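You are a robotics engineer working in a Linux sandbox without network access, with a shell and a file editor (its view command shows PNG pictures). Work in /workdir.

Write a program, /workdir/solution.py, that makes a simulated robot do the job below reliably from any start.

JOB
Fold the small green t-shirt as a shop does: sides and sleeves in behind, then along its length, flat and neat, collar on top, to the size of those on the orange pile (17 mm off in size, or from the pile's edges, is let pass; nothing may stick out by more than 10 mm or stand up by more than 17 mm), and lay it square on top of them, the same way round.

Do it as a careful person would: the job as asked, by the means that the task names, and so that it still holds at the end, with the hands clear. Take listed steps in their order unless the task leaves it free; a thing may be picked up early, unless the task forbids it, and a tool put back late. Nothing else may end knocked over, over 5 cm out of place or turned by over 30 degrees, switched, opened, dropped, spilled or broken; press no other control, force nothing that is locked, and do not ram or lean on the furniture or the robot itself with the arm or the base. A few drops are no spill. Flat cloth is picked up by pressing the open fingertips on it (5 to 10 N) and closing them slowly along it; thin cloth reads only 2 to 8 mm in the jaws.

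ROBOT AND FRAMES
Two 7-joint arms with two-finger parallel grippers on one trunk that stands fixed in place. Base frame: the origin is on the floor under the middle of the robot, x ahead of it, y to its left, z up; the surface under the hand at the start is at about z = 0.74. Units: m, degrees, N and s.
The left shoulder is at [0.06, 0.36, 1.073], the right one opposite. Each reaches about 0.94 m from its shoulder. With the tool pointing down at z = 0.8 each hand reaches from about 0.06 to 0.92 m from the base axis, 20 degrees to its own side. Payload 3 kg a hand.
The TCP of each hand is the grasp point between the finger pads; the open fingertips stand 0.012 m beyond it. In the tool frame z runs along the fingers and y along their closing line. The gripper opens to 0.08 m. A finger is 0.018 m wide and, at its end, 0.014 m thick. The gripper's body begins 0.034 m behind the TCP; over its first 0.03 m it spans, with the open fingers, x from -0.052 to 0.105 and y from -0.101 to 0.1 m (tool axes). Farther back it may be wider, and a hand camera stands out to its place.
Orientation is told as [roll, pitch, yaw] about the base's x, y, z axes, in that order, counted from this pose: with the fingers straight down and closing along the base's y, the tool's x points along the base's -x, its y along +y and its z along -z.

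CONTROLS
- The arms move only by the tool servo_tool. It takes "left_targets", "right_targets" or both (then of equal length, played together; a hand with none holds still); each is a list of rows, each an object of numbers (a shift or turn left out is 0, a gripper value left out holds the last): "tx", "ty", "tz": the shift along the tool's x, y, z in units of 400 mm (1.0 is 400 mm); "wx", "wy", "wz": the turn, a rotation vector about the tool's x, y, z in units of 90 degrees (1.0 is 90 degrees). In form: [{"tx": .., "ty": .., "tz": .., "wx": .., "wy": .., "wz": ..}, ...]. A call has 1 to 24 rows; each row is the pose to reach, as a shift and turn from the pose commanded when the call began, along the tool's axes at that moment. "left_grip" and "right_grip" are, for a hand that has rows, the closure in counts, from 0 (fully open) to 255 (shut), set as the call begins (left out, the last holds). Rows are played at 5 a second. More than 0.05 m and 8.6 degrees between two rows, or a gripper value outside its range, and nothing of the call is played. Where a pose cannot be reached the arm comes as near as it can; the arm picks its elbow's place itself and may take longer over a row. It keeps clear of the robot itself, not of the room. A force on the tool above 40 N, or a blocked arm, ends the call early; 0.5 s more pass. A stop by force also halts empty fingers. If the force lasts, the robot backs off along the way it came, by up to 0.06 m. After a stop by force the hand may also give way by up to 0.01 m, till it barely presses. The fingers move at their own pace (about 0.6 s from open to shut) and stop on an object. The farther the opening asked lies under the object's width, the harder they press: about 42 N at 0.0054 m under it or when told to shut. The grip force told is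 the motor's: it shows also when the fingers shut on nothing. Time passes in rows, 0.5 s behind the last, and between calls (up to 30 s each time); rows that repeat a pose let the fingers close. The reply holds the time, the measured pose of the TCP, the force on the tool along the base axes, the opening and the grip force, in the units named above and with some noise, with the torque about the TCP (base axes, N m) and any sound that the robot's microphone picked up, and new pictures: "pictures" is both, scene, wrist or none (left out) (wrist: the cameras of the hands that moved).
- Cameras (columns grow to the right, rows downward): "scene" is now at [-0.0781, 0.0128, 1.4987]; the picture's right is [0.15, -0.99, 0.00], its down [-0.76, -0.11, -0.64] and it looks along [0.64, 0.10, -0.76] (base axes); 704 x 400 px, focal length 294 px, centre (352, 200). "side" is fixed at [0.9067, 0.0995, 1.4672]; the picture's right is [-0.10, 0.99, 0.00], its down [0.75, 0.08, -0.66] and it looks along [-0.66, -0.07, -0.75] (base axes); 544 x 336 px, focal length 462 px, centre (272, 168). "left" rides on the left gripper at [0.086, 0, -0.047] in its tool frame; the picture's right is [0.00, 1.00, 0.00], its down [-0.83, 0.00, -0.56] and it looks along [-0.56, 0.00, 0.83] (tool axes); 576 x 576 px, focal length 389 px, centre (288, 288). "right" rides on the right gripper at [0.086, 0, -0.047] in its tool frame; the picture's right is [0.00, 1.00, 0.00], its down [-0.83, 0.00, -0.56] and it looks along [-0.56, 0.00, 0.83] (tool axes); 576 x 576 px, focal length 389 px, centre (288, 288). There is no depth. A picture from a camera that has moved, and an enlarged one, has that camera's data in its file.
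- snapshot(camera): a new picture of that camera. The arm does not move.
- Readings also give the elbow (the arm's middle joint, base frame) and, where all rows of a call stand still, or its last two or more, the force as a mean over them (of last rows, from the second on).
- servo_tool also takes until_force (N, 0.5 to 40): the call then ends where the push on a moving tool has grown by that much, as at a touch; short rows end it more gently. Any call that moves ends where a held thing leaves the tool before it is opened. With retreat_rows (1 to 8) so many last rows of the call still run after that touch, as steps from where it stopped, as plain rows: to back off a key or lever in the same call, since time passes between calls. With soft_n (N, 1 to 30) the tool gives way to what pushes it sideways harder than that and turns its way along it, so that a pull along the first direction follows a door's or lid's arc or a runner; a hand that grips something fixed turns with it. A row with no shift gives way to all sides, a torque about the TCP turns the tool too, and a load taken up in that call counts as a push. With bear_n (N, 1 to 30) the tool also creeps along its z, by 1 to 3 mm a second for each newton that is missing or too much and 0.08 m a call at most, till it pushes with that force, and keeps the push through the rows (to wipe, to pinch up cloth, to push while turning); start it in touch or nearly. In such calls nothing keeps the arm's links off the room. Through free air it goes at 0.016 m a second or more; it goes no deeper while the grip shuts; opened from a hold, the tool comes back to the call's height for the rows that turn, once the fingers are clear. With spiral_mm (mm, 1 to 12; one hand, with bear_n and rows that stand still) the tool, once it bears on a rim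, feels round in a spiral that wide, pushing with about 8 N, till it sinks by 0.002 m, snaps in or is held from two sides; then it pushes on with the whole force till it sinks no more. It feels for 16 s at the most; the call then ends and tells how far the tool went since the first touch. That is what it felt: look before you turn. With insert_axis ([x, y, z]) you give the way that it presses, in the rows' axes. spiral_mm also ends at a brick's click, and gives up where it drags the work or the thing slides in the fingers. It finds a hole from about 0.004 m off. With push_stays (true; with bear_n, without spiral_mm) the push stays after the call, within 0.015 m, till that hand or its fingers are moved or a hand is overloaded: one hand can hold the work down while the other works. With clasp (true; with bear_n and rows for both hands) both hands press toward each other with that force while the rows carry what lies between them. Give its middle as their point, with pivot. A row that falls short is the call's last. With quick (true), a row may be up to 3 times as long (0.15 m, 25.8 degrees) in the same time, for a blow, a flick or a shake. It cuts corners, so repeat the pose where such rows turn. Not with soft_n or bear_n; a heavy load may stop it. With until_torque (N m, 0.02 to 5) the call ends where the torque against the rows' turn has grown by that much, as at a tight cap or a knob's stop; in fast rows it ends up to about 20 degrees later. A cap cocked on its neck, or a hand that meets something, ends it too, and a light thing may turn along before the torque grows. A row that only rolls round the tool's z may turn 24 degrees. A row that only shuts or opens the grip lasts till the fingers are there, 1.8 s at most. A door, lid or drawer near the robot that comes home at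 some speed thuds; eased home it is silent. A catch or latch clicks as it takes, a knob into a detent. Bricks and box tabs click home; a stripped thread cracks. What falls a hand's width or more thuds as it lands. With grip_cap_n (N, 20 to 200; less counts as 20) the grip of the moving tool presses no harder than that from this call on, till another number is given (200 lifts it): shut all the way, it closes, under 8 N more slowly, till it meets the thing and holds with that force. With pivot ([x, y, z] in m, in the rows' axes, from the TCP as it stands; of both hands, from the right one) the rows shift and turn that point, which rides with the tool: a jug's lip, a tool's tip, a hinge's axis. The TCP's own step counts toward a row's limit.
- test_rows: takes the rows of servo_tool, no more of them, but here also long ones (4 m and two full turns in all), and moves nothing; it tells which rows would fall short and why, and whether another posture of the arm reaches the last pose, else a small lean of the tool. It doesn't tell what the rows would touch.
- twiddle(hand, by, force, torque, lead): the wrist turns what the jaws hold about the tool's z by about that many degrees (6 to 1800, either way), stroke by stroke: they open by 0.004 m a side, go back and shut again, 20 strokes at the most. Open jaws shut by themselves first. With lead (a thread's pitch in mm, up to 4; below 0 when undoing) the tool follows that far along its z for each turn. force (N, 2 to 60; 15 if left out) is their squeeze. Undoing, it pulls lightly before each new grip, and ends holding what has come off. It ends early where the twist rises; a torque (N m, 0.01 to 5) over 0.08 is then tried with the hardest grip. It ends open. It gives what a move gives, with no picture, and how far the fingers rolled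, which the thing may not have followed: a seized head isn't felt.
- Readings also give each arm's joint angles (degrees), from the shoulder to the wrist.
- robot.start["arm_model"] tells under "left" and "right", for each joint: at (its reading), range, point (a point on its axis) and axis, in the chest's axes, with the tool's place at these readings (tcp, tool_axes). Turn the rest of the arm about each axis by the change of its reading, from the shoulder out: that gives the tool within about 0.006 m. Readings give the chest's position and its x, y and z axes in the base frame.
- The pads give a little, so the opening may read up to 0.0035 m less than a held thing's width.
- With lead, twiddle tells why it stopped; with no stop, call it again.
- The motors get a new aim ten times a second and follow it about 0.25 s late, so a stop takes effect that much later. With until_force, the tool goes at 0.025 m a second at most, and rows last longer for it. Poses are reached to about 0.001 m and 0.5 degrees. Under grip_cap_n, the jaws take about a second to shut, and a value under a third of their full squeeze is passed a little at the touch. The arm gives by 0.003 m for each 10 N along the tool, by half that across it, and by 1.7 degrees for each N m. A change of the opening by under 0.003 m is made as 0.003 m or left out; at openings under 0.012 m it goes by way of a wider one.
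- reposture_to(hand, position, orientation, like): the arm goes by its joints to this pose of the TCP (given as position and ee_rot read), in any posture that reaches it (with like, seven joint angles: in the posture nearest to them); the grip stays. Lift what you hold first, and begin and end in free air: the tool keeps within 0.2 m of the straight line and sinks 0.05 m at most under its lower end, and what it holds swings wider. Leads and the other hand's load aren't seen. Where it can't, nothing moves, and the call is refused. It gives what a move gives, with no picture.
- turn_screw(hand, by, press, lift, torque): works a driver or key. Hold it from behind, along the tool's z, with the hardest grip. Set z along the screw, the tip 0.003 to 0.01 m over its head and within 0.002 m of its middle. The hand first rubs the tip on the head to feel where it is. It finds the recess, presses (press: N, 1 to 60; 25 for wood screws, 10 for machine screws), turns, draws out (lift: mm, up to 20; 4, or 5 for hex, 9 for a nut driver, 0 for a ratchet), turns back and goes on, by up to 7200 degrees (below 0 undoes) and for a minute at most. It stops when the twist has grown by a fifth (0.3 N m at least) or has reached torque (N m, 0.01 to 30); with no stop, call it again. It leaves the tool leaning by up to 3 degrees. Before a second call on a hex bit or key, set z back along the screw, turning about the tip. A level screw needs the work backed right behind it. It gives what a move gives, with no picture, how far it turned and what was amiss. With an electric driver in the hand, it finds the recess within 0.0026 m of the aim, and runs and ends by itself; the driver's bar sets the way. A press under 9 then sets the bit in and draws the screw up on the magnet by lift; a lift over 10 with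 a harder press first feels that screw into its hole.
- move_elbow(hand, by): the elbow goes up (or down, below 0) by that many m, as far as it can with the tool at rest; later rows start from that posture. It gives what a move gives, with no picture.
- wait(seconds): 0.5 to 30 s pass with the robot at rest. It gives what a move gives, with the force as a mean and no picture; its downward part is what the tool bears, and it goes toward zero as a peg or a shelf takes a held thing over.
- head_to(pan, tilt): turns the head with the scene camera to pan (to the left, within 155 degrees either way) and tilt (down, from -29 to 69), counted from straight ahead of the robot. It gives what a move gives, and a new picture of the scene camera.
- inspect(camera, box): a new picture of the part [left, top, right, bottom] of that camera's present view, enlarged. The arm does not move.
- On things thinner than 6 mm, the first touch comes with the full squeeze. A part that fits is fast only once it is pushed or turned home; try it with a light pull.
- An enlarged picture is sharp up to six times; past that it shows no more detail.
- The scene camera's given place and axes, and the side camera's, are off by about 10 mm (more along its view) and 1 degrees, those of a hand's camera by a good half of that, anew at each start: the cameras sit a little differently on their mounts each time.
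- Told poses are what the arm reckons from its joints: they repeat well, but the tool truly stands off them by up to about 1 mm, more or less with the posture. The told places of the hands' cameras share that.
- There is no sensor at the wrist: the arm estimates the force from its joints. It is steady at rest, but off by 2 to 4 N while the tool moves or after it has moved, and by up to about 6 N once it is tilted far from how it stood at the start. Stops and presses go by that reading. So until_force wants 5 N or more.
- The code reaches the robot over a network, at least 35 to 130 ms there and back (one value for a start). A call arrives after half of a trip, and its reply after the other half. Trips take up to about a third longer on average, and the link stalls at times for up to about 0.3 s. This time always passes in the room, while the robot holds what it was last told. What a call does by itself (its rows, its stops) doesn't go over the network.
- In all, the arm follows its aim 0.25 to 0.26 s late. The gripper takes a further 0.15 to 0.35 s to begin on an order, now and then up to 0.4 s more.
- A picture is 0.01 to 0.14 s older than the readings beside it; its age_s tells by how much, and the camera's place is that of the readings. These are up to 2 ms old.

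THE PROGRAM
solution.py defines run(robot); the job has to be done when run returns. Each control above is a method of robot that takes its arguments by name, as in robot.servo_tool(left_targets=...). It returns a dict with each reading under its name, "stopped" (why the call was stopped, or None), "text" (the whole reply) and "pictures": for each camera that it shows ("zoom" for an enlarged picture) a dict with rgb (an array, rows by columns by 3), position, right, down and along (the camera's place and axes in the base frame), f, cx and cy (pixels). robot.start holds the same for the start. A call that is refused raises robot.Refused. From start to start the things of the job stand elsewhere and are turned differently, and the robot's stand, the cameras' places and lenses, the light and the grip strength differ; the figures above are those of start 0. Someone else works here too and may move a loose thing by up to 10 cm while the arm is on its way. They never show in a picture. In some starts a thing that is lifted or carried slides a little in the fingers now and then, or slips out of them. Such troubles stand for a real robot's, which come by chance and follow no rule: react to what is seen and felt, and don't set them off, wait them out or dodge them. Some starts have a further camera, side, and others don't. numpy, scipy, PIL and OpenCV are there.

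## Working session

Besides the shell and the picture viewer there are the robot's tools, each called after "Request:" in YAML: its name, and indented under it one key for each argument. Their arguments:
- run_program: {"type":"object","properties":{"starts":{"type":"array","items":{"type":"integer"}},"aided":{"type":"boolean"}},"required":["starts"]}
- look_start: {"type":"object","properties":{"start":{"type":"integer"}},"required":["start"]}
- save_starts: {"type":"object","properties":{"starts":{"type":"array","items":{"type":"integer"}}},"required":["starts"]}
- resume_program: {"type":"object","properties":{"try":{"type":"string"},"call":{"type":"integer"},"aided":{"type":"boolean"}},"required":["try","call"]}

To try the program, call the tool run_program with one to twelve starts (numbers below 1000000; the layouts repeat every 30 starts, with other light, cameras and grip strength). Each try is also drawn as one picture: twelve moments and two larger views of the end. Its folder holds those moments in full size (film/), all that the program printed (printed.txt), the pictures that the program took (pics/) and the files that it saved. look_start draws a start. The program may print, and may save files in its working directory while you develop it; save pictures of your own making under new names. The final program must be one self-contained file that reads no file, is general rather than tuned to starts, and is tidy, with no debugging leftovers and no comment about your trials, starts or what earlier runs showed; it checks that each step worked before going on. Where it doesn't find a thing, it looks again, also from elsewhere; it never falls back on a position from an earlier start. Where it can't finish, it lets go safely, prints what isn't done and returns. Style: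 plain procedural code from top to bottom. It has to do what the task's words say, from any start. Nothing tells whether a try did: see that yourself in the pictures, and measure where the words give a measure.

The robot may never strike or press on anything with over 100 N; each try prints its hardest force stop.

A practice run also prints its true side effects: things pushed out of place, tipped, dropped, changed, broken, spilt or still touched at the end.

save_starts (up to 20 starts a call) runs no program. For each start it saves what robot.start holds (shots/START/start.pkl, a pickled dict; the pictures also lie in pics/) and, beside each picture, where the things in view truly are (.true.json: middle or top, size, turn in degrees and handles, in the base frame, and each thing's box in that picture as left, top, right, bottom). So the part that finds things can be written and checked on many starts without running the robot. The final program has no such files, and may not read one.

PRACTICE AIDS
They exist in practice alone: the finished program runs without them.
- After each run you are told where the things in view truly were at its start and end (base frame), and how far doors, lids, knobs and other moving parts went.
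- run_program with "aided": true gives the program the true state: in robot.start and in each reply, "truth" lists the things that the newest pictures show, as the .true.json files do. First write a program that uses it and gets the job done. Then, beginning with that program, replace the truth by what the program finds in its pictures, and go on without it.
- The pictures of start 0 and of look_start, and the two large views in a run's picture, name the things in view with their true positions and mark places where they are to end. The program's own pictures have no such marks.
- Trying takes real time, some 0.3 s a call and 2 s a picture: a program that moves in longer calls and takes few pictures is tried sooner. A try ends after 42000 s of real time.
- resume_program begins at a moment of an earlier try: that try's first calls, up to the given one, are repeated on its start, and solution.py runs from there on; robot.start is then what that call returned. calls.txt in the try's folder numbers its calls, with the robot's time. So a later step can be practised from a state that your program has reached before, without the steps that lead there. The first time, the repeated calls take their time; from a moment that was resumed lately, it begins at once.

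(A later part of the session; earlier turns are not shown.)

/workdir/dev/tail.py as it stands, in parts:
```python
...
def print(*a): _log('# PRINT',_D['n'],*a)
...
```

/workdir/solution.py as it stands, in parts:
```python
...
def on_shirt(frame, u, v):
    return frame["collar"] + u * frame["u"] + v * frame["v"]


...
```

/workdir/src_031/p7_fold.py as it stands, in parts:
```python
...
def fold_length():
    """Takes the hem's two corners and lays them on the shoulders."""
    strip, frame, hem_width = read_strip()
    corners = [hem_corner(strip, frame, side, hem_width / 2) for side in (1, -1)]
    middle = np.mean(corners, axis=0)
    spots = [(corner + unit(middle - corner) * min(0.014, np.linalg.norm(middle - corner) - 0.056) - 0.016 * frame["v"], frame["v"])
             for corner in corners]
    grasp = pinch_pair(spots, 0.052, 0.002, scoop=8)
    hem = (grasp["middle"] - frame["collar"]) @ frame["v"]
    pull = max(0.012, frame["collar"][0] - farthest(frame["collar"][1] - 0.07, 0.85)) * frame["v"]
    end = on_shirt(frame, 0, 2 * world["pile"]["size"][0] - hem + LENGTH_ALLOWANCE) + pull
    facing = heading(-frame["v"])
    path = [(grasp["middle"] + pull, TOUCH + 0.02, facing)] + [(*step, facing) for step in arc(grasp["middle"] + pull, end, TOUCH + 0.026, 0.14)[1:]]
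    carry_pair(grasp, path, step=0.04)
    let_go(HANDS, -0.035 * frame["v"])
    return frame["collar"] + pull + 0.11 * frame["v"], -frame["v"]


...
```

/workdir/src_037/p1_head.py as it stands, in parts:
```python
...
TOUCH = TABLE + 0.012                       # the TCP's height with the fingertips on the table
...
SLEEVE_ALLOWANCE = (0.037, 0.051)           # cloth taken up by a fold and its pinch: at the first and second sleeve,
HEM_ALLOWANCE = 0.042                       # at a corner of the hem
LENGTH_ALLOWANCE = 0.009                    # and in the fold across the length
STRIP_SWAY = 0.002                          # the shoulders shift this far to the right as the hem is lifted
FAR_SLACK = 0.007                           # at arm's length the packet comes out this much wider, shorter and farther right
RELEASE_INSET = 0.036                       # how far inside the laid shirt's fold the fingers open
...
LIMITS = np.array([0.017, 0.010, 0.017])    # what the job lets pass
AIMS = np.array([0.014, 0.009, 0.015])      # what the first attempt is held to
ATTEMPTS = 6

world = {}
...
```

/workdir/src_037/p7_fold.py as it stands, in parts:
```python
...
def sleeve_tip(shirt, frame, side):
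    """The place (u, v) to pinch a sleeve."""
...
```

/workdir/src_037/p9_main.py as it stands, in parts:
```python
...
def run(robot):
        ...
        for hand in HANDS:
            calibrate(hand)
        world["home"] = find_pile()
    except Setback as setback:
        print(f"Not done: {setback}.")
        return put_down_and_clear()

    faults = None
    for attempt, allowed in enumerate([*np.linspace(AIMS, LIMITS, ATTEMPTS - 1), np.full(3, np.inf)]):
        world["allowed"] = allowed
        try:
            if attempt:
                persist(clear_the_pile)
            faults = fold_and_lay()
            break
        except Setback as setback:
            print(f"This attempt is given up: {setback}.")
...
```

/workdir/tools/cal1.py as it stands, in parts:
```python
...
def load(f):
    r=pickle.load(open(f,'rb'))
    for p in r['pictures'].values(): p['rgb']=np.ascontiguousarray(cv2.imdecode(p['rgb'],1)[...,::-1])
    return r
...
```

```bash
cd /workdir && cat src/p7_fold.py src/p8_pile.py
```

```text
# ---------------------------------------------------------------- folding

def insist(amount, fault, kind=0):
    """Gives up this attempt if a fault, of a kind as in FAULTS, is greater than is allowed now."""
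    if amount > world["allowed"][kind]:
        raise Setback(f"the shirt {fault} by {1000 * amount:.0f} mm")


def far_slack():
    return np.interp(world["pile"]["middle"][0], (0.70, 0.78), (0, FAR_SLACK))


def arc(start, end, end_z, height):
    """Places and heights on the arc that turns cloth over from start to end."""
    return [(start + (end - start) * (1 - np.cos(angle)) / 2, TOUCH + 0.005 + (end_z - TOUCH - 0.005) * angle / np.pi + height * np.sin(angle))
            for angle in np.linspace(0, np.pi, 9)[1:]]


def read_face_down(folded_side=0):
    """The spread shirt's outline and its axes, with u towards the robot's left."""
    shirt = find_shirt(work_line() + [0.21, 0])
    u, v = shirt_model()[0].T
    frame = fit_outline(shirt, 1.0 * ((np.abs(u) < 0.135) | (v > 0.2)) * (u * folded_side < 0.07))
    if frame["score"] < 0.6 or frame["v"][0] > -0.85:
        raise Setback("the shirt no longer lies straight")
    return shirt, dict(frame, u=frame["u"] * np.sign(frame["u"][1]))


def sleeve_tip(shirt, frame, side):
    """The place (u, v) to pinch a sleeve."""
    outward = side * frame["u"]
    across, along = (shirt["points"] - frame["collar"]) @ outward, (shirt["points"] - frame["collar"]) @ frame["v"]
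    sleeve = (along > 0.095) & (along < 0.15) & (across > 0.12)
    if not sleeve.any():
        raise Setback("a sleeve is not where it was expected")
    v = np.clip(along[sleeve][across[sleeve].argmax()] + 0.012, 0.108, 0.135)
    return 0.2 + edge_from(shirt, on_shirt(frame, 0.2 * side, v), outward, reach=0.08) - 0.014, v


def landing_place(frame, side, pinched, u, v):
    """Where a pinch is taken to: (u, v), or nearer the hem if neither hand can take it there."""
    for lower in np.arange(0, 0.06, 0.005):
        end = on_shirt(frame, side * (u + 0.15 * lower), v + lower)
        if any(np.linalg.norm(end - shoulder[:2]) < 0.845 and np.linalg.norm(pinched - shoulder[:2]) < 0.86 for shoulder in SHOULDER.values()):
            break
    return end


def fold_side(side, other_done):
    """Takes the sleeve's end and the hem's corner of one side (+1 is the left) and folds that side onto the back."""
    shirt, frame = read_face_down(-side * other_done)
    outward, width = side * frame["u"], world["pile"]["size"][1] - WIDTH_GAIN - far_slack()
    corner = hem_corner(shirt, frame, side) - frame["collar"]
    takes = [(*sleeve_tip(shirt, frame, side), width, SLEEVE_ALLOWANCE[other_done], TOUCH + 0.016 + 0.004 * other_done),
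             (corner @ outward - 0.014, corner @ frame["v"] - 0.018, width - TAPER, HEM_ALLOWANCE, TOUCH + 0.011)]
    places, trails = [], []
    for u, v, wanted, allowance, z in takes:
        line = wanted / 2
        if other_done:
            line = min(line + 0.009, wanted - edge_from(shirt, on_shirt(frame, 0, min(v, LENGTH - 0.04)), -outward, reach=0.15))
        places.append(on_shirt(frame, side * u, v))
        end = landing_place(frame, side, places[-1], 2 * line - u + allowance, v)
        trails.append(arc(places[-1], end, z, 0.42 * np.linalg.norm(end - places[-1])))
        trace("fold", side, u, v, line)
    carry_side(places, trails, outward)


def side_line(patch, start, way, outward, distances):
    """A straight line through the outline beside a run of places: a point on it and its way."""
    places = [start + distance * way for distance in distances]
    edge = np.array([place + outward * edge_from(patch, place, outward, reach=0.16) for place in places])
    line = cv2.fitLine(edge.astype(np.float32), cv2.DIST_L2, 0, 0.01, 0.01).ravel().astype(float)
    return line[2:], line[:2] * np.sign(line[:2] @ way)


def read_strip():
    """Measures the shirt with both sides folded in: its outline, its axes and its width at the hem."""
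    strip = find_shirt(work_line() + [0.21, 0], TABLE + 0.008)
    down = np.linalg.eigh(np.cov(np.argwhere(strip["mask"]).T))[1][:, 1]
    down *= -np.sign(down[0])
    aside = -left_of(down)
    along = (strip["points"] - strip["middle"]) @ down
    collar = strip["middle"] + along.min() * down
    edges = np.array([[edge_from(strip, collar + v * down, side * aside, reach=0.16) for side in (1, -1)] for v in (0.07, 0.13, 0.22, 0.3, 0.39)])
    widths = edges.sum(axis=1)
    trace("strip", widths, np.ptp(along), down)
    insist(abs(widths[:3].max() + WIDTH_GAIN - world["pile"]["size"][1]) - 0.003, "is off the pile's width with its sides folded in")
    return strip, {"collar": collar, "u": aside, "v": down}, widths[-1]


def fold_length():
    """Takes the hem's two corners, pulls the shoulders into reach and lays the corners on them."""
    strip, frame, hem_width = read_strip()
    corners = [hem_corner(strip, frame, side, hem_width / 2) for side in (1, -1)]
    middle = np.mean(corners, axis=0)
    spots = [(corner + unit(middle - corner) * min(0.014, np.linalg.norm(middle - corner) - 0.056) - 0.016 * frame["v"], frame["v"])
             for corner in corners]
    grasp = pinch_pair(spots, 0.052, 0.002, scoop=8)
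    hem = (grasp["middle"] - frame["collar"]) @ frame["v"]
    pull = max(0.012, frame["collar"][0] - farthest(frame["collar"][1] - 0.07, 0.85)) * frame["v"]
    end = on_shirt(frame, -STRIP_SWAY, 2 * world["pile"]["size"][0] - hem + LENGTH_ALLOWANCE + far_slack()) + pull
    path = [(grasp["middle"] + pull, TOUCH + 0.02)] + arc(grasp["middle"] + pull, end, TOUCH + 0.026, 0.14)[1:]
    facings = np.interp(range(len(path)), (1, len(path) - 1), (grasp["facing"], heading(-frame["v"])))
    carry_pair(grasp, [(*step, facing) for step, facing in zip(path, facings)], step=0.04)
    let_go(HANDS, -0.035 * frame["v"])
    return frame["collar"] + pull + 0.11 * frame["v"], -frame["v"]


def read_packet(guess, way, floor=TABLE):
    """Measures the folded shirt whose collar points about that way: middle, way, size and the two corners of its fold."""
    patch = find_shirt(guess, floor + 0.012, 0.44)
    box = cv2.boxPoints(cv2.minAreaRect((patch["points"] * 1000).astype(np.float32))) / 1000
    way = max((unit(box[k] - box[k - 1]) for k in range(4)), key=lambda side: side @ way)
    aside = left_of(way)
    fold, fold_way = side_line(patch, patch["middle"], aside, -way, np.arange(-0.06, 0.061, 0.015))
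    sides = [side_line(patch, fold, way, side * aside, np.arange(0.025, 0.11, 0.015)) for side in (1, -1)]
    corners = [fold + fold_way * ((place - fold) @ left_of(run)) / (fold_way @ left_of(run)) for place, run in sides]
    size = np.ptp(patch["points"] @ np.array([way, aside]).T, axis=0)
    trace("packet", box.mean(axis=0), heading(way), size, corners)
    return dict(patch, middle=box.mean(axis=0), way=way, size=size, corners=corners)


def turn_packet(packet):
    """Presses the open fingers on the packet and slides it round till its collar points the other way from the pile's."""
    turn = wrap(180 * (world["pile"]["way"][0] > 0) - heading(packet["way"]), -90)
    y = max(work_line()[1], np.clip(world["pile"]["middle"][0] - 0.64, 0.11, 0.15))
    goal = np.array([max(0.5, table_edge(y) + 0.125), y])
    if abs(turn) < 20:
        return packet
    start = make_pose(packet["middle"] - 0.01 * packet["way"], TABLE + 0.08, heading(packet["way"]))
    travel({"left": start})
    move({"left": shifted(start, up=-0.055)}, step=0.01, until_force=8)
    stay(["left"], hold=3, bear_n=6)
    move({"left": make_pose(goal, pose_of("left")[2], start[3] + 1.04 * turn)}, turn=7, bear_n=6)
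    move({"left": shifted(pose_of("left"), up=0.08)}, step=0.03)
    return read_packet(goal, toward(heading(packet["way"]) + turn))


# ---------------------------------------------------------------- the pile

def in_pile_axes(pile, places):
    return (places - pile["middle"]) @ np.array([pile["way"], left_of(pile["way"])]).T


def outside_pile(places):
    return (np.abs(in_pile_axes(world["pile"], places)) - world["pile"]["size"] / 2).max(axis=1)


def pile_corners(pile):
    return pile["middle"] + np.array([[1, 1], [1, -1], [-1, -1], [-1, 1]]) * pile["size"] / 2 @ np.array([pile["way"], left_of(pile["way"])])


def pile_in(picture, covered):
    """The pile's middle, size (length, width) and the way its collar points: that end is hollow, between the collar's tips."""
    colours = colour_map(picture, TABLE + PILE_HEIGHT + (0.008 if covered else -0.006))
    patch = biggest_patch(colours["orange"] | covered * (colours["green"] | colours["yellow"]), colours["seen"])
    if not patch or not 0.02 < patch["area"] < 0.075:
        return None
    box = cv2.boxPoints(cv2.minAreaRect((patch["points"] * 1000).astype(np.float32))) / 1000
    middle, way = box.mean(axis=0), unit(max(box[1] - box[0], box[2] - box[1], key=np.linalg.norm))
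    hull = cv2.convexHull((patch["points"] * 1000).astype(np.float32))
    ends = patch["points"][np.abs((patch["points"] - middle) @ left_of(way)) < 0.035]
    hollow = np.array([cv2.pointPolygonTest(hull, place, True) for place in (ends * 1000).tolist()])
    if (world["pile"]["way"] if world["pile"] else hollow @ (ends - middle)) @ way < 0:
        way = -way
    size = np.ptp(box @ np.array([way, left_of(way)]).T, axis=0) + 2 * PILE_RIM
    trace("pile", middle, heading(way), size, hollow.max(), patch["whole"])
    return {"middle": middle, "way": way, "size": world["pile"]["size"] if world["pile"] else size, "whole": patch["whole"]}


def find_pile(covered=False):
    guess = world["pile"]["middle"] if world["pile"] else (0.62, -0.33)
    world["pile"] = search("orange pile", lambda picture: pile_in(picture, covered), guess, 0.5)
    return world["pile"]


def pushed(pile, side, turn, length):
    """Where a push on one side (its inward way in degrees from the collar's) takes the pile, step by step."""
    steps, middle = [pile], pile["middle"]
    for part in np.arange(0.5, 6) / 6:
        middle = middle + length / 6 * toward(heading(pile["way"]) + side + part * turn)
        steps.append(dict(pile, middle=middle, way=toward(heading(pile["way"]) + (part + 1 / 12) * turn)))
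    return steps


def pushing_pose(hand, pile, side, gap=0.0):
    """Both fingertips at one side of the pile, the hand leaning back from it.

    At arm's length the hand stands a little nearer its shoulder, tilts that way and leans back less.
    """
    inward = toward(heading(pile["way"]) + side)
    half = pile["size"][int(side % 180 != 0)] / 2
    pose = make_pose(pile["middle"] - (half + 0.011 + gap) * inward, TOUCH + 0.005, wrap(heading(inward) + 180, -25 * SIDE[hand]), 30 * inward)
    arm = wrist_of(hand, pose) - SHOULDER[hand]
    away = np.sign(arm[:2] @ left_of(inward)) * left_of(inward)
    stretched = np.interp(np.linalg.norm(arm) - WRIST_FAR, (0.008, 0.048), (0, 1))
    return pose + stretched * np.r_[-0.012 * away, 0.003, 0, 5 * away - 9.5 * inward]


def can_push(hand, steps, side):
    path = [pushing_pose(hand, steps[0], side, 0.025)] + [pushing_pose(hand, step, side) for step in steps]
    return np.ptp([pose[3] for pose in path]) < 90 and all(reaches(hand, pose, 0.011) for pose in path)


def plan_push(pile, cost, undoable):
    """The hand, the side and the steps of the push that lowers the cost most; if undoable, one that can be pushed back."""
    most_bend = 180 if undoable else 240
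    plans = [(side, pushed(pile, side, bend * length, length), 0.05 * length + 0.00002 * abs(bend) + 0.02 * (side % 180 == 0))
             for side in (90, -90, 0, 180) for bend in np.arange(-most_bend, most_bend + 1, 20) for length in np.arange(0.02, 0.36, 0.01)]
    for side, steps, _ in sorted(plans, key=lambda plan: cost(plan[1][-1]) + plan[2]):
        if cost(steps[-1]) > cost(pile) - 0.005:
            continue
        from_edge = [(corners[:, 0] - table_edge(corners[:, 1])).min() for corners in map(pile_corners, steps)]
        hands = [hand for hand in HANDS[::-1] if min(from_edge) > min(0.005, from_edge[0] - 0.003) and can_push(hand, steps, side)]
        if hands and (not undoable or all(any(can_push(hand, [step], side + 180) for hand in HANDS) for step in steps[3:])):
            return hands[0], side, steps
    return None


def push(hand, side, steps, covered):
    """Sets the open fingers beside the pile, unless a last look shows that it has been moved, and pushes."""
    start, path = pushing_pose(hand, steps[0], side, 0.025), [pushing_pose(hand, step, side) for step in steps]
    travel({hand: leaned(hand, shifted(start, up=0.22))})
    again = pile_in(photograph(hand), covered)
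    if again and again["whole"] and np.linalg.norm(again["middle"] - steps[0]["middle"]) > 0.025:
        return
    move({hand: shifted(start, up=0.08)})
    if not move({hand: start}, step=0.01, until_force=10)["stopped"]:
        world.update(touched=True, pile=None)
        try:
            move({hand: path}, step=0.012, turn=3)
        except Setback as setback:
            print(f"While sliding the pile: {setback}.")
        world["pile"] = min(steps, key=lambda step: np.linalg.norm((pushing_pose(hand, step, side) - pose_of(hand))[:2]))
    back = shifted(pose_of(hand), -0.03 * unit(pose_of(hand)[4:]))
    move({hand: [back, shifted(back, up=0.1)]}, step=0.02)


def slide_pile(cost, good_enough, covered, undoable):
    """Pushes the pile along the table till its cost is small enough."""
    for pushes in range(7):
        expected = world["pile"]
        pile = find_pile(covered)
        if not world["touched"] and np.linalg.norm(pile["middle"] - expected["middle"]) > 0.025:
            world["home"] = pile
        plan = cost(pile) > good_enough and pushes < 6 and plan_push(pile, cost, undoable)
        if not plan:
            return cost(pile)
        trace("push", *plan[:2], plan[2][-1]["middle"], heading(plan[2][-1]["way"]), cost(plan[2][-1]))
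        push(*plan, covered)


def fetching_cost(pile, packet):
    """How far the pile lies out of the left hand's reach, or too close to the packet."""
    corners = pile_corners(pile)
    far_left = np.linalg.norm(corners[0 if pile["way"][0] > 0 else 2] - SHOULDER["left"][:2])
    return max(0, far_left - 0.84) + 2 * max(0, corners[:, 1].max() + 0.07 - packet["points"][:, 1].min())


def returning_cost(pile, short):
    """How far the pile is from a spot a little short of its place: too far out, no finger gets behind it."""
    home = world["home"]
    return np.linalg.norm([*(pile["middle"] - home["middle"] + [short, 0]), 0.0016 * wrap(heading(pile["way"]) - heading(home["way"]))])


def fetch_pile(packet):
    if slide_pile(lambda pile: fetching_cost(pile, packet), 0.025, False, True) > 0.065:
        raise Setback("the pile would not slide into both hands' reach")


def return_pile(covered):
    """Slides the pile back and tells whether it is in its place."""
    slide_pile(lambda pile: returning_cost(pile, 0.007 + (0 if covered else 1.5 * far_slack())), 0.022, covered, False)
    pile, home = world["pile"], world["home"]
    return np.linalg.norm(pile["middle"] - home["middle"]) < 0.05 and pile["way"] @ home["way"] > np.cos(np.radians(30))


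def lay_on_pile(packet, pile):
    """Takes the face-down packet by the corners of its fold and lays it on the pile, which turns it front up."""
    middle = np.mean(packet["corners"], axis=0)
    spots = [(corner + 0.015 * unit(middle - corner) + 0.014 * packet["way"], -packet["way"]) for corner in packet["corners"]]
    grasp = pinch_pair(spots, 0.045, 0.004)
    world["touched"] = True
    top, length = TABLE + PILE_HEIGHT, pile["size"][0]
    facing = wrap(heading(pile["way"]) * 2) / 2
    skew = (packet["points"].mean(axis=0) - middle) @ toward(grasp["facing"] + 90)
    aim = pile["middle"] + (far_slack() - skew / 2) * toward(facing + 90)
    end = aim - ((packet["size"][0] + LENGTH_GAIN) / 2 - RELEASE_INSET) * pile["way"]
    path = laying_path(end, -pile["way"], length - 0.023, 0.005, top, facing, last=0.03)
    carry_pair(grasp, [(grasp["middle"] + 0.03 * packet["way"], TABLE + 0.12, grasp["facing"]),
                       (grasp["middle"] + 0.1 * packet["way"], top + length + 0.03, grasp["facing"])], step=0.035)
    grasp["span"] += 0.004
    carry_pair(grasp, [(path[0][0], top + length + 0.03, facing)], step=0.035, hold=4)
    carry_pair(grasp, path[1:], step=0.025)
    let_go(HANDS, -0.04 * pile["way"], 0.03)


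# ---------------------------------------------------------------- checking the laid shirt

def misfit(shirt, pile):
    """How far a folded shirt is off the pile's size or edges; each side is also measured near both of its ends."""
    points = in_pile_axes(pile, shirt["points"])
    ends = np.array([-points.min(axis=0), points.max(axis=0)]) - pile["size"] / 2
    sides = [(side * points[end * points[:, 0] > 0.055, 1]).max(initial=0) + PILE_RIM - pile["size"][1] / 2
             for end, side in product((1, -1), repeat=2)]
    trace("ends", ends.T, ends.sum(axis=0), sides)
    return np.abs([*ends.ravel(), *ends.sum(axis=0), min(sides)]).max()


def sticking_out(shirt):
    """How far lower layers show at the sides: as a strip, on which the front's edge draws a dark groove, or as a tab on the outline."""
    depths, picture = np.arange(0.001, 0.026, 0.0005), shirt["picture"]
    along, across = in_pile_axes(shirt, shirt["points"]).T
    outward = np.outer(np.sign(across), left_of(shirt["way"]))
    pixels = to_pixels(picture, shirt["points"][:, None] - depths[:, None] * outward[:, None], shirt["z"])
    grey = map_coordinates(np.log(picture["rgb"].sum(axis=2) + 10.0), [pixels[..., 1], pixels[..., 0]], order=1)
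    grey = gaussian_filter1d(gaussian_filter1d(grey, 1.5, axis=0, mode="wrap"), 1.5, axis=1)
    groove = grey_closing(grey, (1, 15), mode="nearest") - grey
    shows = (groove.max(axis=1) > 0.11) & (along > -0.09) & (along < 0.07)
    strips = median_filter(depths[groove.argmax(axis=1)] * shows, 5, mode="wrap")
    tabs = (np.abs(across) - grey_opening(np.abs(across), 21, mode="wrap")) * (np.abs(along) < 0.065)
    return max(strips.max(), tabs.max()) + HIDDEN_STRIP


def height_map(pile):
    """Places on the laid shirt and their heights over the pile, from matching the weave in two pictures taken side by side."""
    pictures = [look_down("right", pile["middle"] + [0, aside], PILE_HEIGHT + 0.32) for aside in (0.05, -0.05)]
    along, across = np.meshgrid(np.arange(-0.08, 0.09, CELL), np.arange(-0.07, 0.07, CELL))
    places = pile["middle"] + along[..., None] * pile["way"] + across[..., None] * left_of(pile["way"])
    greys = [np.log(picture["rgb"].sum(axis=2, dtype=np.float32) + 20) for picture in pictures]
    weaves = [blur(grey, 0.8) - blur(grey, 5) for grey in greys]
    heights, likeness = np.arange(0.005, 0.07, 0.0005), []
    for z in TABLE + PILE_HEIGHT + heights:
        one, two = (cv2.remap(weave, to_pixels(picture, places, z).astype(np.float32), None, cv2.INTER_LINEAR)
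                    for weave, picture in zip(weaves, pictures))
        likeness.append(blur(one * two, 7) / np.sqrt(blur(one * one, 7) * blur(two * two, 7) + 1e-12))
    best = np.max(likeness, axis=0)
    neckline = (along > 0.062) & (np.abs(across) < 0.035)   # its edge runs from one viewpoint to the other and gives no depth
    sure = (best >= min(0.5, np.percentile(best, 70))) & ~neckline
    return places[sure], heights[np.argmax(likeness, axis=0)][sure]


def pat(places, way):
    poses = [pose for place in places if (pose := pinch_pose("right", place, way, 0, floor=TABLE + PILE_HEIGHT)[0]) is not None]
    if poses:
        travel({"right": shifted(poses[0], up=0.07)}, 0.03)
    for pose, following in zip(poses, poses[1:] + poses[-1:]):
        move({"right": shifted(pose, up=0.012)}, step=0.01, until_force=10)
        stay(["right"], hold=4, bear_n=14)
        move({"right": [shifted(pose, up=0.055), shifted(following, up=0.055)]})


def flatten(pile):
    """Pats the laid shirt where its sleeves lie inside, then wherever it is highest; gives how far it still stands up."""
    places = [pile["middle"] + 0.045 * (pile["way"] + side * left_of(pile["way"])) for side in (-1, 0, 1)]
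    for _ in range(3):
        pat(places, pile["way"])
        spots, heights = height_map(pile)
        highest = np.argsort(heights)[-len(heights) // 100]
        trace("top", heights[highest], np.median(heights), in_pile_axes(pile, spots[highest]))
        if heights[highest] < PILE_HEIGHT / 2 + AIMS[2]:
            break
        places = [spots[highest]]
    return heights[highest] - np.median(heights)


def shirt_on(pile):
    shirt = read_packet(pile["middle"], pile["way"], TABLE + PILE_HEIGHT)
    trace("beside", shirt["orange_beside"])
    if not shirt["front_up"] or shirt["orange_beside"] > 0.003 or np.linalg.norm(shirt["middle"] - pile["middle"]) > 0.05:
        raise Setback("the shirt does not cover the pile front up")
    return shirt


def finish_on(pile):
    """Flattens the shirt on the pile and gives the size of each of the FAULTS."""
    shirt_on(pile)
    standing_up = flatten(pile)
    shirt = shirt_on(pile)
    faults = [misfit(shirt, pile), sticking_out(shirt), standing_up]
    trace("laid", faults)
    return faults
```

```bash
cd /workdir && cat tools/cuff2.py tools/lr.py tools/acc.py; ls runs | tail -30
```

```text
__name__='x'; exec(open('/workdir/tools/verify.py').read())
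items={(i['run'],i['laid']['picture'].get('n')):i for i in pickle.load(open('/workdir/view/layset.pkl','rb'))}
def sides(q,a):
    m=np.abs(q[:,0]-a)<0.008; return np.array([np.median(q[m&(q[:,1]>0),1]),np.median(q[m&(q[:,1]<0),1])])*1e3
R=[];N=[]
for c in sorted(glob.glob('/workdir/view/cache_03*.pkl')):
    for _,L in sorted({L['stages'][0][0]['n']:L for L in pickle.load(open(c,'rb'))[::-1]}.items()):
        if len(L['stages'])<5 or int(L['run'][9:])%30==14: continue
        world.update(L['world']); world['allowed']=np.ones(3); it=items.get((L['run'],L['laid']['n']))
        try:
            find_shirt=lambda g,z=TABLE+0.005,h=0: shirt_in(P,z)
            P=L['stages'][0][0]; s,f=read_face_down(0); u1,v1=sleeve_tip(s,f,1)
            P=L['stages'][1][0]; s,f=read_face_down(1); u2,v2=sleeve_tip(s,f,-1)
            e1=[edge_from(s,on_shirt(f,0,v),f['u'],reach=0.15) for v in(0.06,0.12,0.22,0.39)]
            P=L['stages'][2][0]; s,f,hw=read_strip()
            w=[sum(edge_from(s,on_shirt(f,0,v),k*f['u'],reach=0.16) for k in(1,-1)) for v in(0.06,0.12,0.22,0.3,0.39)]
            pile,laid=it['pile'],it['laid']
            if pile['way'][0]<0: pile['way']=-pile['way']; laid['way']=-laid['way']
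            q=in_pile_axes(pile,laid['points']); s0,s1=sides(q,-0.075),sides(q,0.072)
            R.append([int(L['run'][:3])>36,*(np.array([u1,u2,*e1,*w])*1e3),np.ptp(s0),np.ptp(s1),s1.mean()-s0.mean(),sticking_out(laid)*1e3,np.ptp(q[:,0])*1e3,np.ptp(q[:,1])*1e3]); N.append(it['name'])
        except Exception as e: print(c,repr(e))
R=np.array(R); np.save('/workdir/view/C.npy',R); np.set_printoptions(precision=0,suppress=True,linewidth=200)
print('new u1 u2 | e1: .06 .12 .22 .39 | w: .06 .12 .22 .3 .39 | laid w0 w1 skew out L W')
for n,r in sorted(zip(N,R),key=lambda x:x[1][2]): print('%-10s'%n,r)
for a in(0,1):
  for b in(0,1):
    m=((R[:,1]<212)==a)&((R[:,2]<212)==b); print('tucked',a,b,m.sum(),R[m].mean(0),'\n      sd    ',R[m].std(0),'out>9:',(R[m,15]>9).mean().round(2))
__name__='x'; exec(open('/workdir/tools/verify.py').read())
import inspect
src=open('/workdir/src/p8_pile.py').read(); i=src.index('def sticking_out'); j=src.index('def height_map')
exec(src[i:j].replace('return max(strips.max(), tabs.max()) + HIDDEN_STRIP','return [np.maximum(strips,tabs)[across*k>0].max()+HIDDEN_STRIP for k in(1,-1)]'))
items=pickle.load(open('/workdir/view/layset.pkl','rb'))
from collections import defaultdict
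D=defaultdict(list)
for it in items:
    s=it['laid']
    if s['way'][0]<0: s['way']=-s['way']
    if it['run']!='033_start252': D[it['run'][:3]].append(np.array(sticking_out(s))*1e3)
for k,v in D.items():
    v=np.array(v); print(k,len(v),'left',sorted(v[v[:,0]>7.5,0].round().astype(int).tolist()),'right',sorted(v[v[:,1]>7.5,1].round().astype(int).tolist()))
__name__='x'; exec(open('/workdir/tools/verify.py').read())
items=pickle.load(open('/workdir/view/layset.pkl','rb'))
sel=[]
for it in items:
    T=[]
    trace=lambda *a:T.append(a)
    pile,laid=it['pile'],it['laid']
    if pile['way'][0]<0: pile['way']=-pile['way']; laid['way']=-laid['way']
    m=misfit(laid,pile); old=max(np.abs(T[0][1]).max(),np.abs(T[0][2]).max()); so=sticking_out(laid)
    print(it['name'],it['att'],'old %.0f new %.0f out %.0f'%(old*1e3,m*1e3,so*1e3),(np.array(T[0][3])*1e3).round())
    if old<0.017 and so<0.01: sel.append((min(T[0][3]),it,old,so))
sel.sort(key=lambda r:r[0]); ims=[];lab=[]
for s,it,old,so in sel[:18]:
    pile=it['pile']; im=topview(it['laid']['picture'],pile['middle'],pile['way'],0.794); h=(pile['size']/2/0.3*600).astype(int)
    cv2.rectangle(im,(300-h[1],300-h[0]),(300+h[1],300+h[0]),(255,0,255),2); ims.append(im); lab.append('%s s%.0f o%.0f t%.0f'%(it['name'],s*1e3,old*1e3,so*1e3))
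cv2.imwrite('/workdir/view/acc.png',mont(ims,6,280,lab))
036_start1038
036_start1039
036_start1040
036_start1041
036_start1042
036_start1043
037_start1044
037_start1045
037_start1046
037_start1047
037_start1048
037_start1049
037_start1050
037_start1051
037_start1052
037_start1053
037_start1054
037_start1055
038_start1056
038_start1057
038_start1058
038_start1059
038_start1060
038_start1061
038_start1062
038_start1063
038_start1064
038_start1065
038_start1066
038_start1067
```

```bash
cd /workdir && python - <<'E'
import numpy as np
np.set_printoptions(precision=0,suppress=True,linewidth=200)
R=np.load('view/C.npy')
print(R.shape)
print('new u1 u2 | e1: .06 .12 .22 .39 | w: .06 .12 .22 .3 .39 | laid w0 w1 skew out L W')
for lo,hi in ((0,170),(170,190),(190,205),(205,215),(215,224),(224,260)):
    m=(R[:,1]>=lo)&(R[:,1]<hi); print('u1',lo,hi,m.sum(),R[m].mean(0) if m.any() else '')
for lo,hi in ((0,170),(170,190),(190,205),(205,215),(215,224),(224,260)):
    m=(R[:,2]>=lo)&(R[:,2]<hi); print('u2',lo,hi,m.sum(),R[m].mean(0) if m.any() else '')
for a in(0,1):
  for b in(0,1):
    m=((R[:,1]<212)==a)&((R[:,2]<212)==b); print('tucked',a,b,m.sum(),R[m].mean(0),'\n      sd    ',R[m].std(0),'out>9:',(R[m,15]>9).mean().round(2))
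E
```

```text
(75, 18)
new u1 u2 | e1: .06 .12 .22 .39 | w: .06 .12 .22 .3 .39 | laid w0 w1 skew out L W
u1 0 170 2 [  0. 155. 184.  84.  81.  78.  60. 172. 169. 170. 160. 137. 172. 192.  -8.   7. 226. 196.]
u1 170 190 2 [  0. 186. 193.  72.  73.  75.  62. 166. 165. 165. 161. 151. 172. 175.   2.   7. 228. 182.]
u1 190 205 8 [  1. 196. 182.  76.  77.  78.  65. 168. 167. 165. 159. 147. 173. 175.  -9.  10. 230. 190.]
u1 205 215 10 [  0. 209. 189.  81.  82.  82.  67. 169. 168. 166. 156. 142. 174. 179.  -7.   9. 227. 189.]
u1 215 224 19 [  0. 220. 217.  85.  84.  82.  64. 173. 173. 169. 160. 144. 177. 179.  -4.   9. 228. 190.]
u1 224 260 34 [  0. 228. 220.  81.  82.  81.  67. 172. 172. 168. 160. 147. 177. 178.  -3.   8. 229. 187.]
u2 0 170 2 [  0. 212. 163.  87.  86.  81.  62. 175. 172. 166. 160. 149. 173. 183.   4.   8. 229. 191.]
u2 170 190 19 [  0. 200. 184.  79.  80.  81.  66. 168. 167. 166. 158. 144. 173. 178.  -7.  11. 228. 190.]
u2 190 205 10 [  1. 217. 196.  78.  80.  80.  65. 162. 163. 163. 158. 147. 170. 171.  -6.  12. 227. 184.]
u2 205 215 1 [  0. 227. 212.  71.  75.  77.  71. 165. 171. 170. 159. 136. 179. 182.  -3.   7. 235. 191.]
u2 215 224 8 [  0. 221. 221.  82.  82.  80.  65. 177. 176. 171. 162. 145. 180. 181.  -2.   7. 228. 190.]
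u2 224 260 35 [  0. 225. 227.  83.  83.  81.  66. 174. 174. 169. 160. 146. 178. 180.  -4.   7. 229. 189.]
tucked 0 0 42 [  0. 225. 226.  83.  83.  81.  65. 174. 174. 169. 161. 146. 178. 180.  -3.   7. 229. 189.] 
      sd     [0. 4. 4. 5. 4. 3. 5. 3. 3. 4. 5. 6. 5. 6. 6. 3. 5. 6.] out>9: 0.24
tucked 0 1 13 [  0. 223. 192.  82.  83.  82.  66. 165. 166. 166. 160. 146. 172. 175.  -4.  13. 228. 187.] 
      sd     [ 0.  7. 11.  7.  6.  5.  5.  6.  5.  5.  5.  6.  5. 11.  6.  8.  6.  7.] out>9: 0.54
tucked 1 0 1 [  0. 210. 224.  87.  84.  81.  64. 184. 177. 173. 162. 144. 185. 196.  -2.   7. 226. 198.] 
      sd     [0. 0. 0. 0. 0. 0. 0. 0. 0. 0. 0. 0. 0. 0. 0. 0. 0. 0.] out>9: 0.0
tucked 1 1 19 [  1. 195. 184.  77.  78.  79.  65. 168. 166. 165. 157. 144. 172. 177.  -7.  10. 228. 189.] 
      sd     [ 0. 16.  9.  8.  6.  5.  6.  7.  5.  6.  7.  6.  5. 10.  7.  5.  5.  9.] out>9: 0.42
```

```bash
cd /workdir && python - <<'E'
import re
def sub(f,a,b):
    s=open(f).read(); assert s.count(a)==1,(f,a); open(f,'w').write(s.replace(a,b))
sub('src/p1_head.py',"STRIP_SWAY = 0.002                          # the shoulders shift this far to the right as the hem is lifted\n","")
sub('src/p1_head.py',"HEM_ALLOWANCE = 0.042                       # at a corner of the hem\n",
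    "CUFF_ALLOWANCE = 0.013                      # more at a sleeve that looks short because its cuff is tucked under,\nHEM_ALLOWANCE = 0.042                       # at a corner of the hem\n")
sub('src/p1_head.py',"AIMS = np.array([0.014, 0.009, 0.015])      # what the first attempt is held to\nATTEMPTS = 6\n",
    "AIMS = np.array([0.014, 0.009, 0.015])      # what all but the last two attempts are held to\nATTEMPTS = 8\n")
sub('src/p7_fold.py',"on_shirt(frame, -STRIP_SWAY, 2 *","on_shirt(frame, 0, 2 *")
sub('src/p7_fold.py',"""    takes = [(*sleeve_tip(shirt, frame, side), width, SLEEVE_ALLOWANCE[other_done], TOUCH + 0.016 + 0.004 * other_done),
""","""    tip = sleeve_tip(shirt, frame, side)
    tucked = np.interp(tip[0], (0.2, 0.22), (CUFF_ALLOWANCE, 0))
    takes = [(*tip, width, SLEEVE_ALLOWANCE[other_done] + tucked, TOUCH + 0.016 + 0.004 * other_done),
""")
sub('src/p9_main.py',"enumerate([*np.linspace(AIMS, LIMITS, ATTEMPTS - 1), np.full(3, np.inf)])","enumerate([AIMS] * (ATTEMPTS - 2) + [LIMITS, np.full(3, np.inf)])")
E
./final.sh && python tools/dry.py 2>&1 | tail -15; diff solution.py solution_037.py
```

```text
unused globals set()
 1387  8767 69634 solution.py
79f2996e7631cbd103def5ebe57264d9  solution.py
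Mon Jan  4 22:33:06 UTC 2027
11 e0.42 wl[0.46 0.13] | brush-1: a sleeve lies out of reach  lean0
19 e0.42 wl[0.46 0.05] | return:  0.710 right [ 0.78 -0.22  0.76] lean0
52d51
< CUFF_ALLOWANCE = 0.013                      # more at a sleeve that looks short because its cuff is tucked under,
54a54
> STRIP_SWAY = 0.002                          # the shoulders shift this far to the right as the hem is lifted
61,62c61,62
< AIMS = np.array([0.014, 0.009, 0.015])      # what all but the last two attempts are held to
< ATTEMPTS = 8
---
> AIMS = np.array([0.014, 0.009, 0.015])      # what the first attempt is held to
> ATTEMPTS = 6
987,989c987
<     tip = sleeve_tip(shirt, frame, side)
<     tucked = np.interp(tip[0], (0.2, 0.22), (CUFF_ALLOWANCE, 0))
<     takes = [(*tip, width, SLEEVE_ALLOWANCE[other_done] + tucked, TOUCH + 0.016 + 0.004 * other_done),
---
>     takes = [(*sleeve_tip(shirt, frame, side), width, SLEEVE_ALLOWANCE[other_done], TOUCH + 0.016 + 0.004 * other_done),
1034c1032
<     end = on_shirt(frame, 0, 2 * world["pile"]["size"][0] - hem + LENGTH_ALLOWANCE + far_slack()) + pull
---
>     end = on_shirt(frame, -STRIP_SWAY, 2 * world["pile"]["size"][0] - hem + LENGTH_ALLOWANCE + far_slack()) + pull
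1363c1361
<     for attempt, allowed in enumerate([AIMS] * (ATTEMPTS - 2) + [LIMITS, np.full(3, np.inf)]):
---
>     for attempt, allowed in enumerate([*np.linspace(AIMS, LIMITS, ATTEMPTS - 1), np.full(3, np.inf)]):
```

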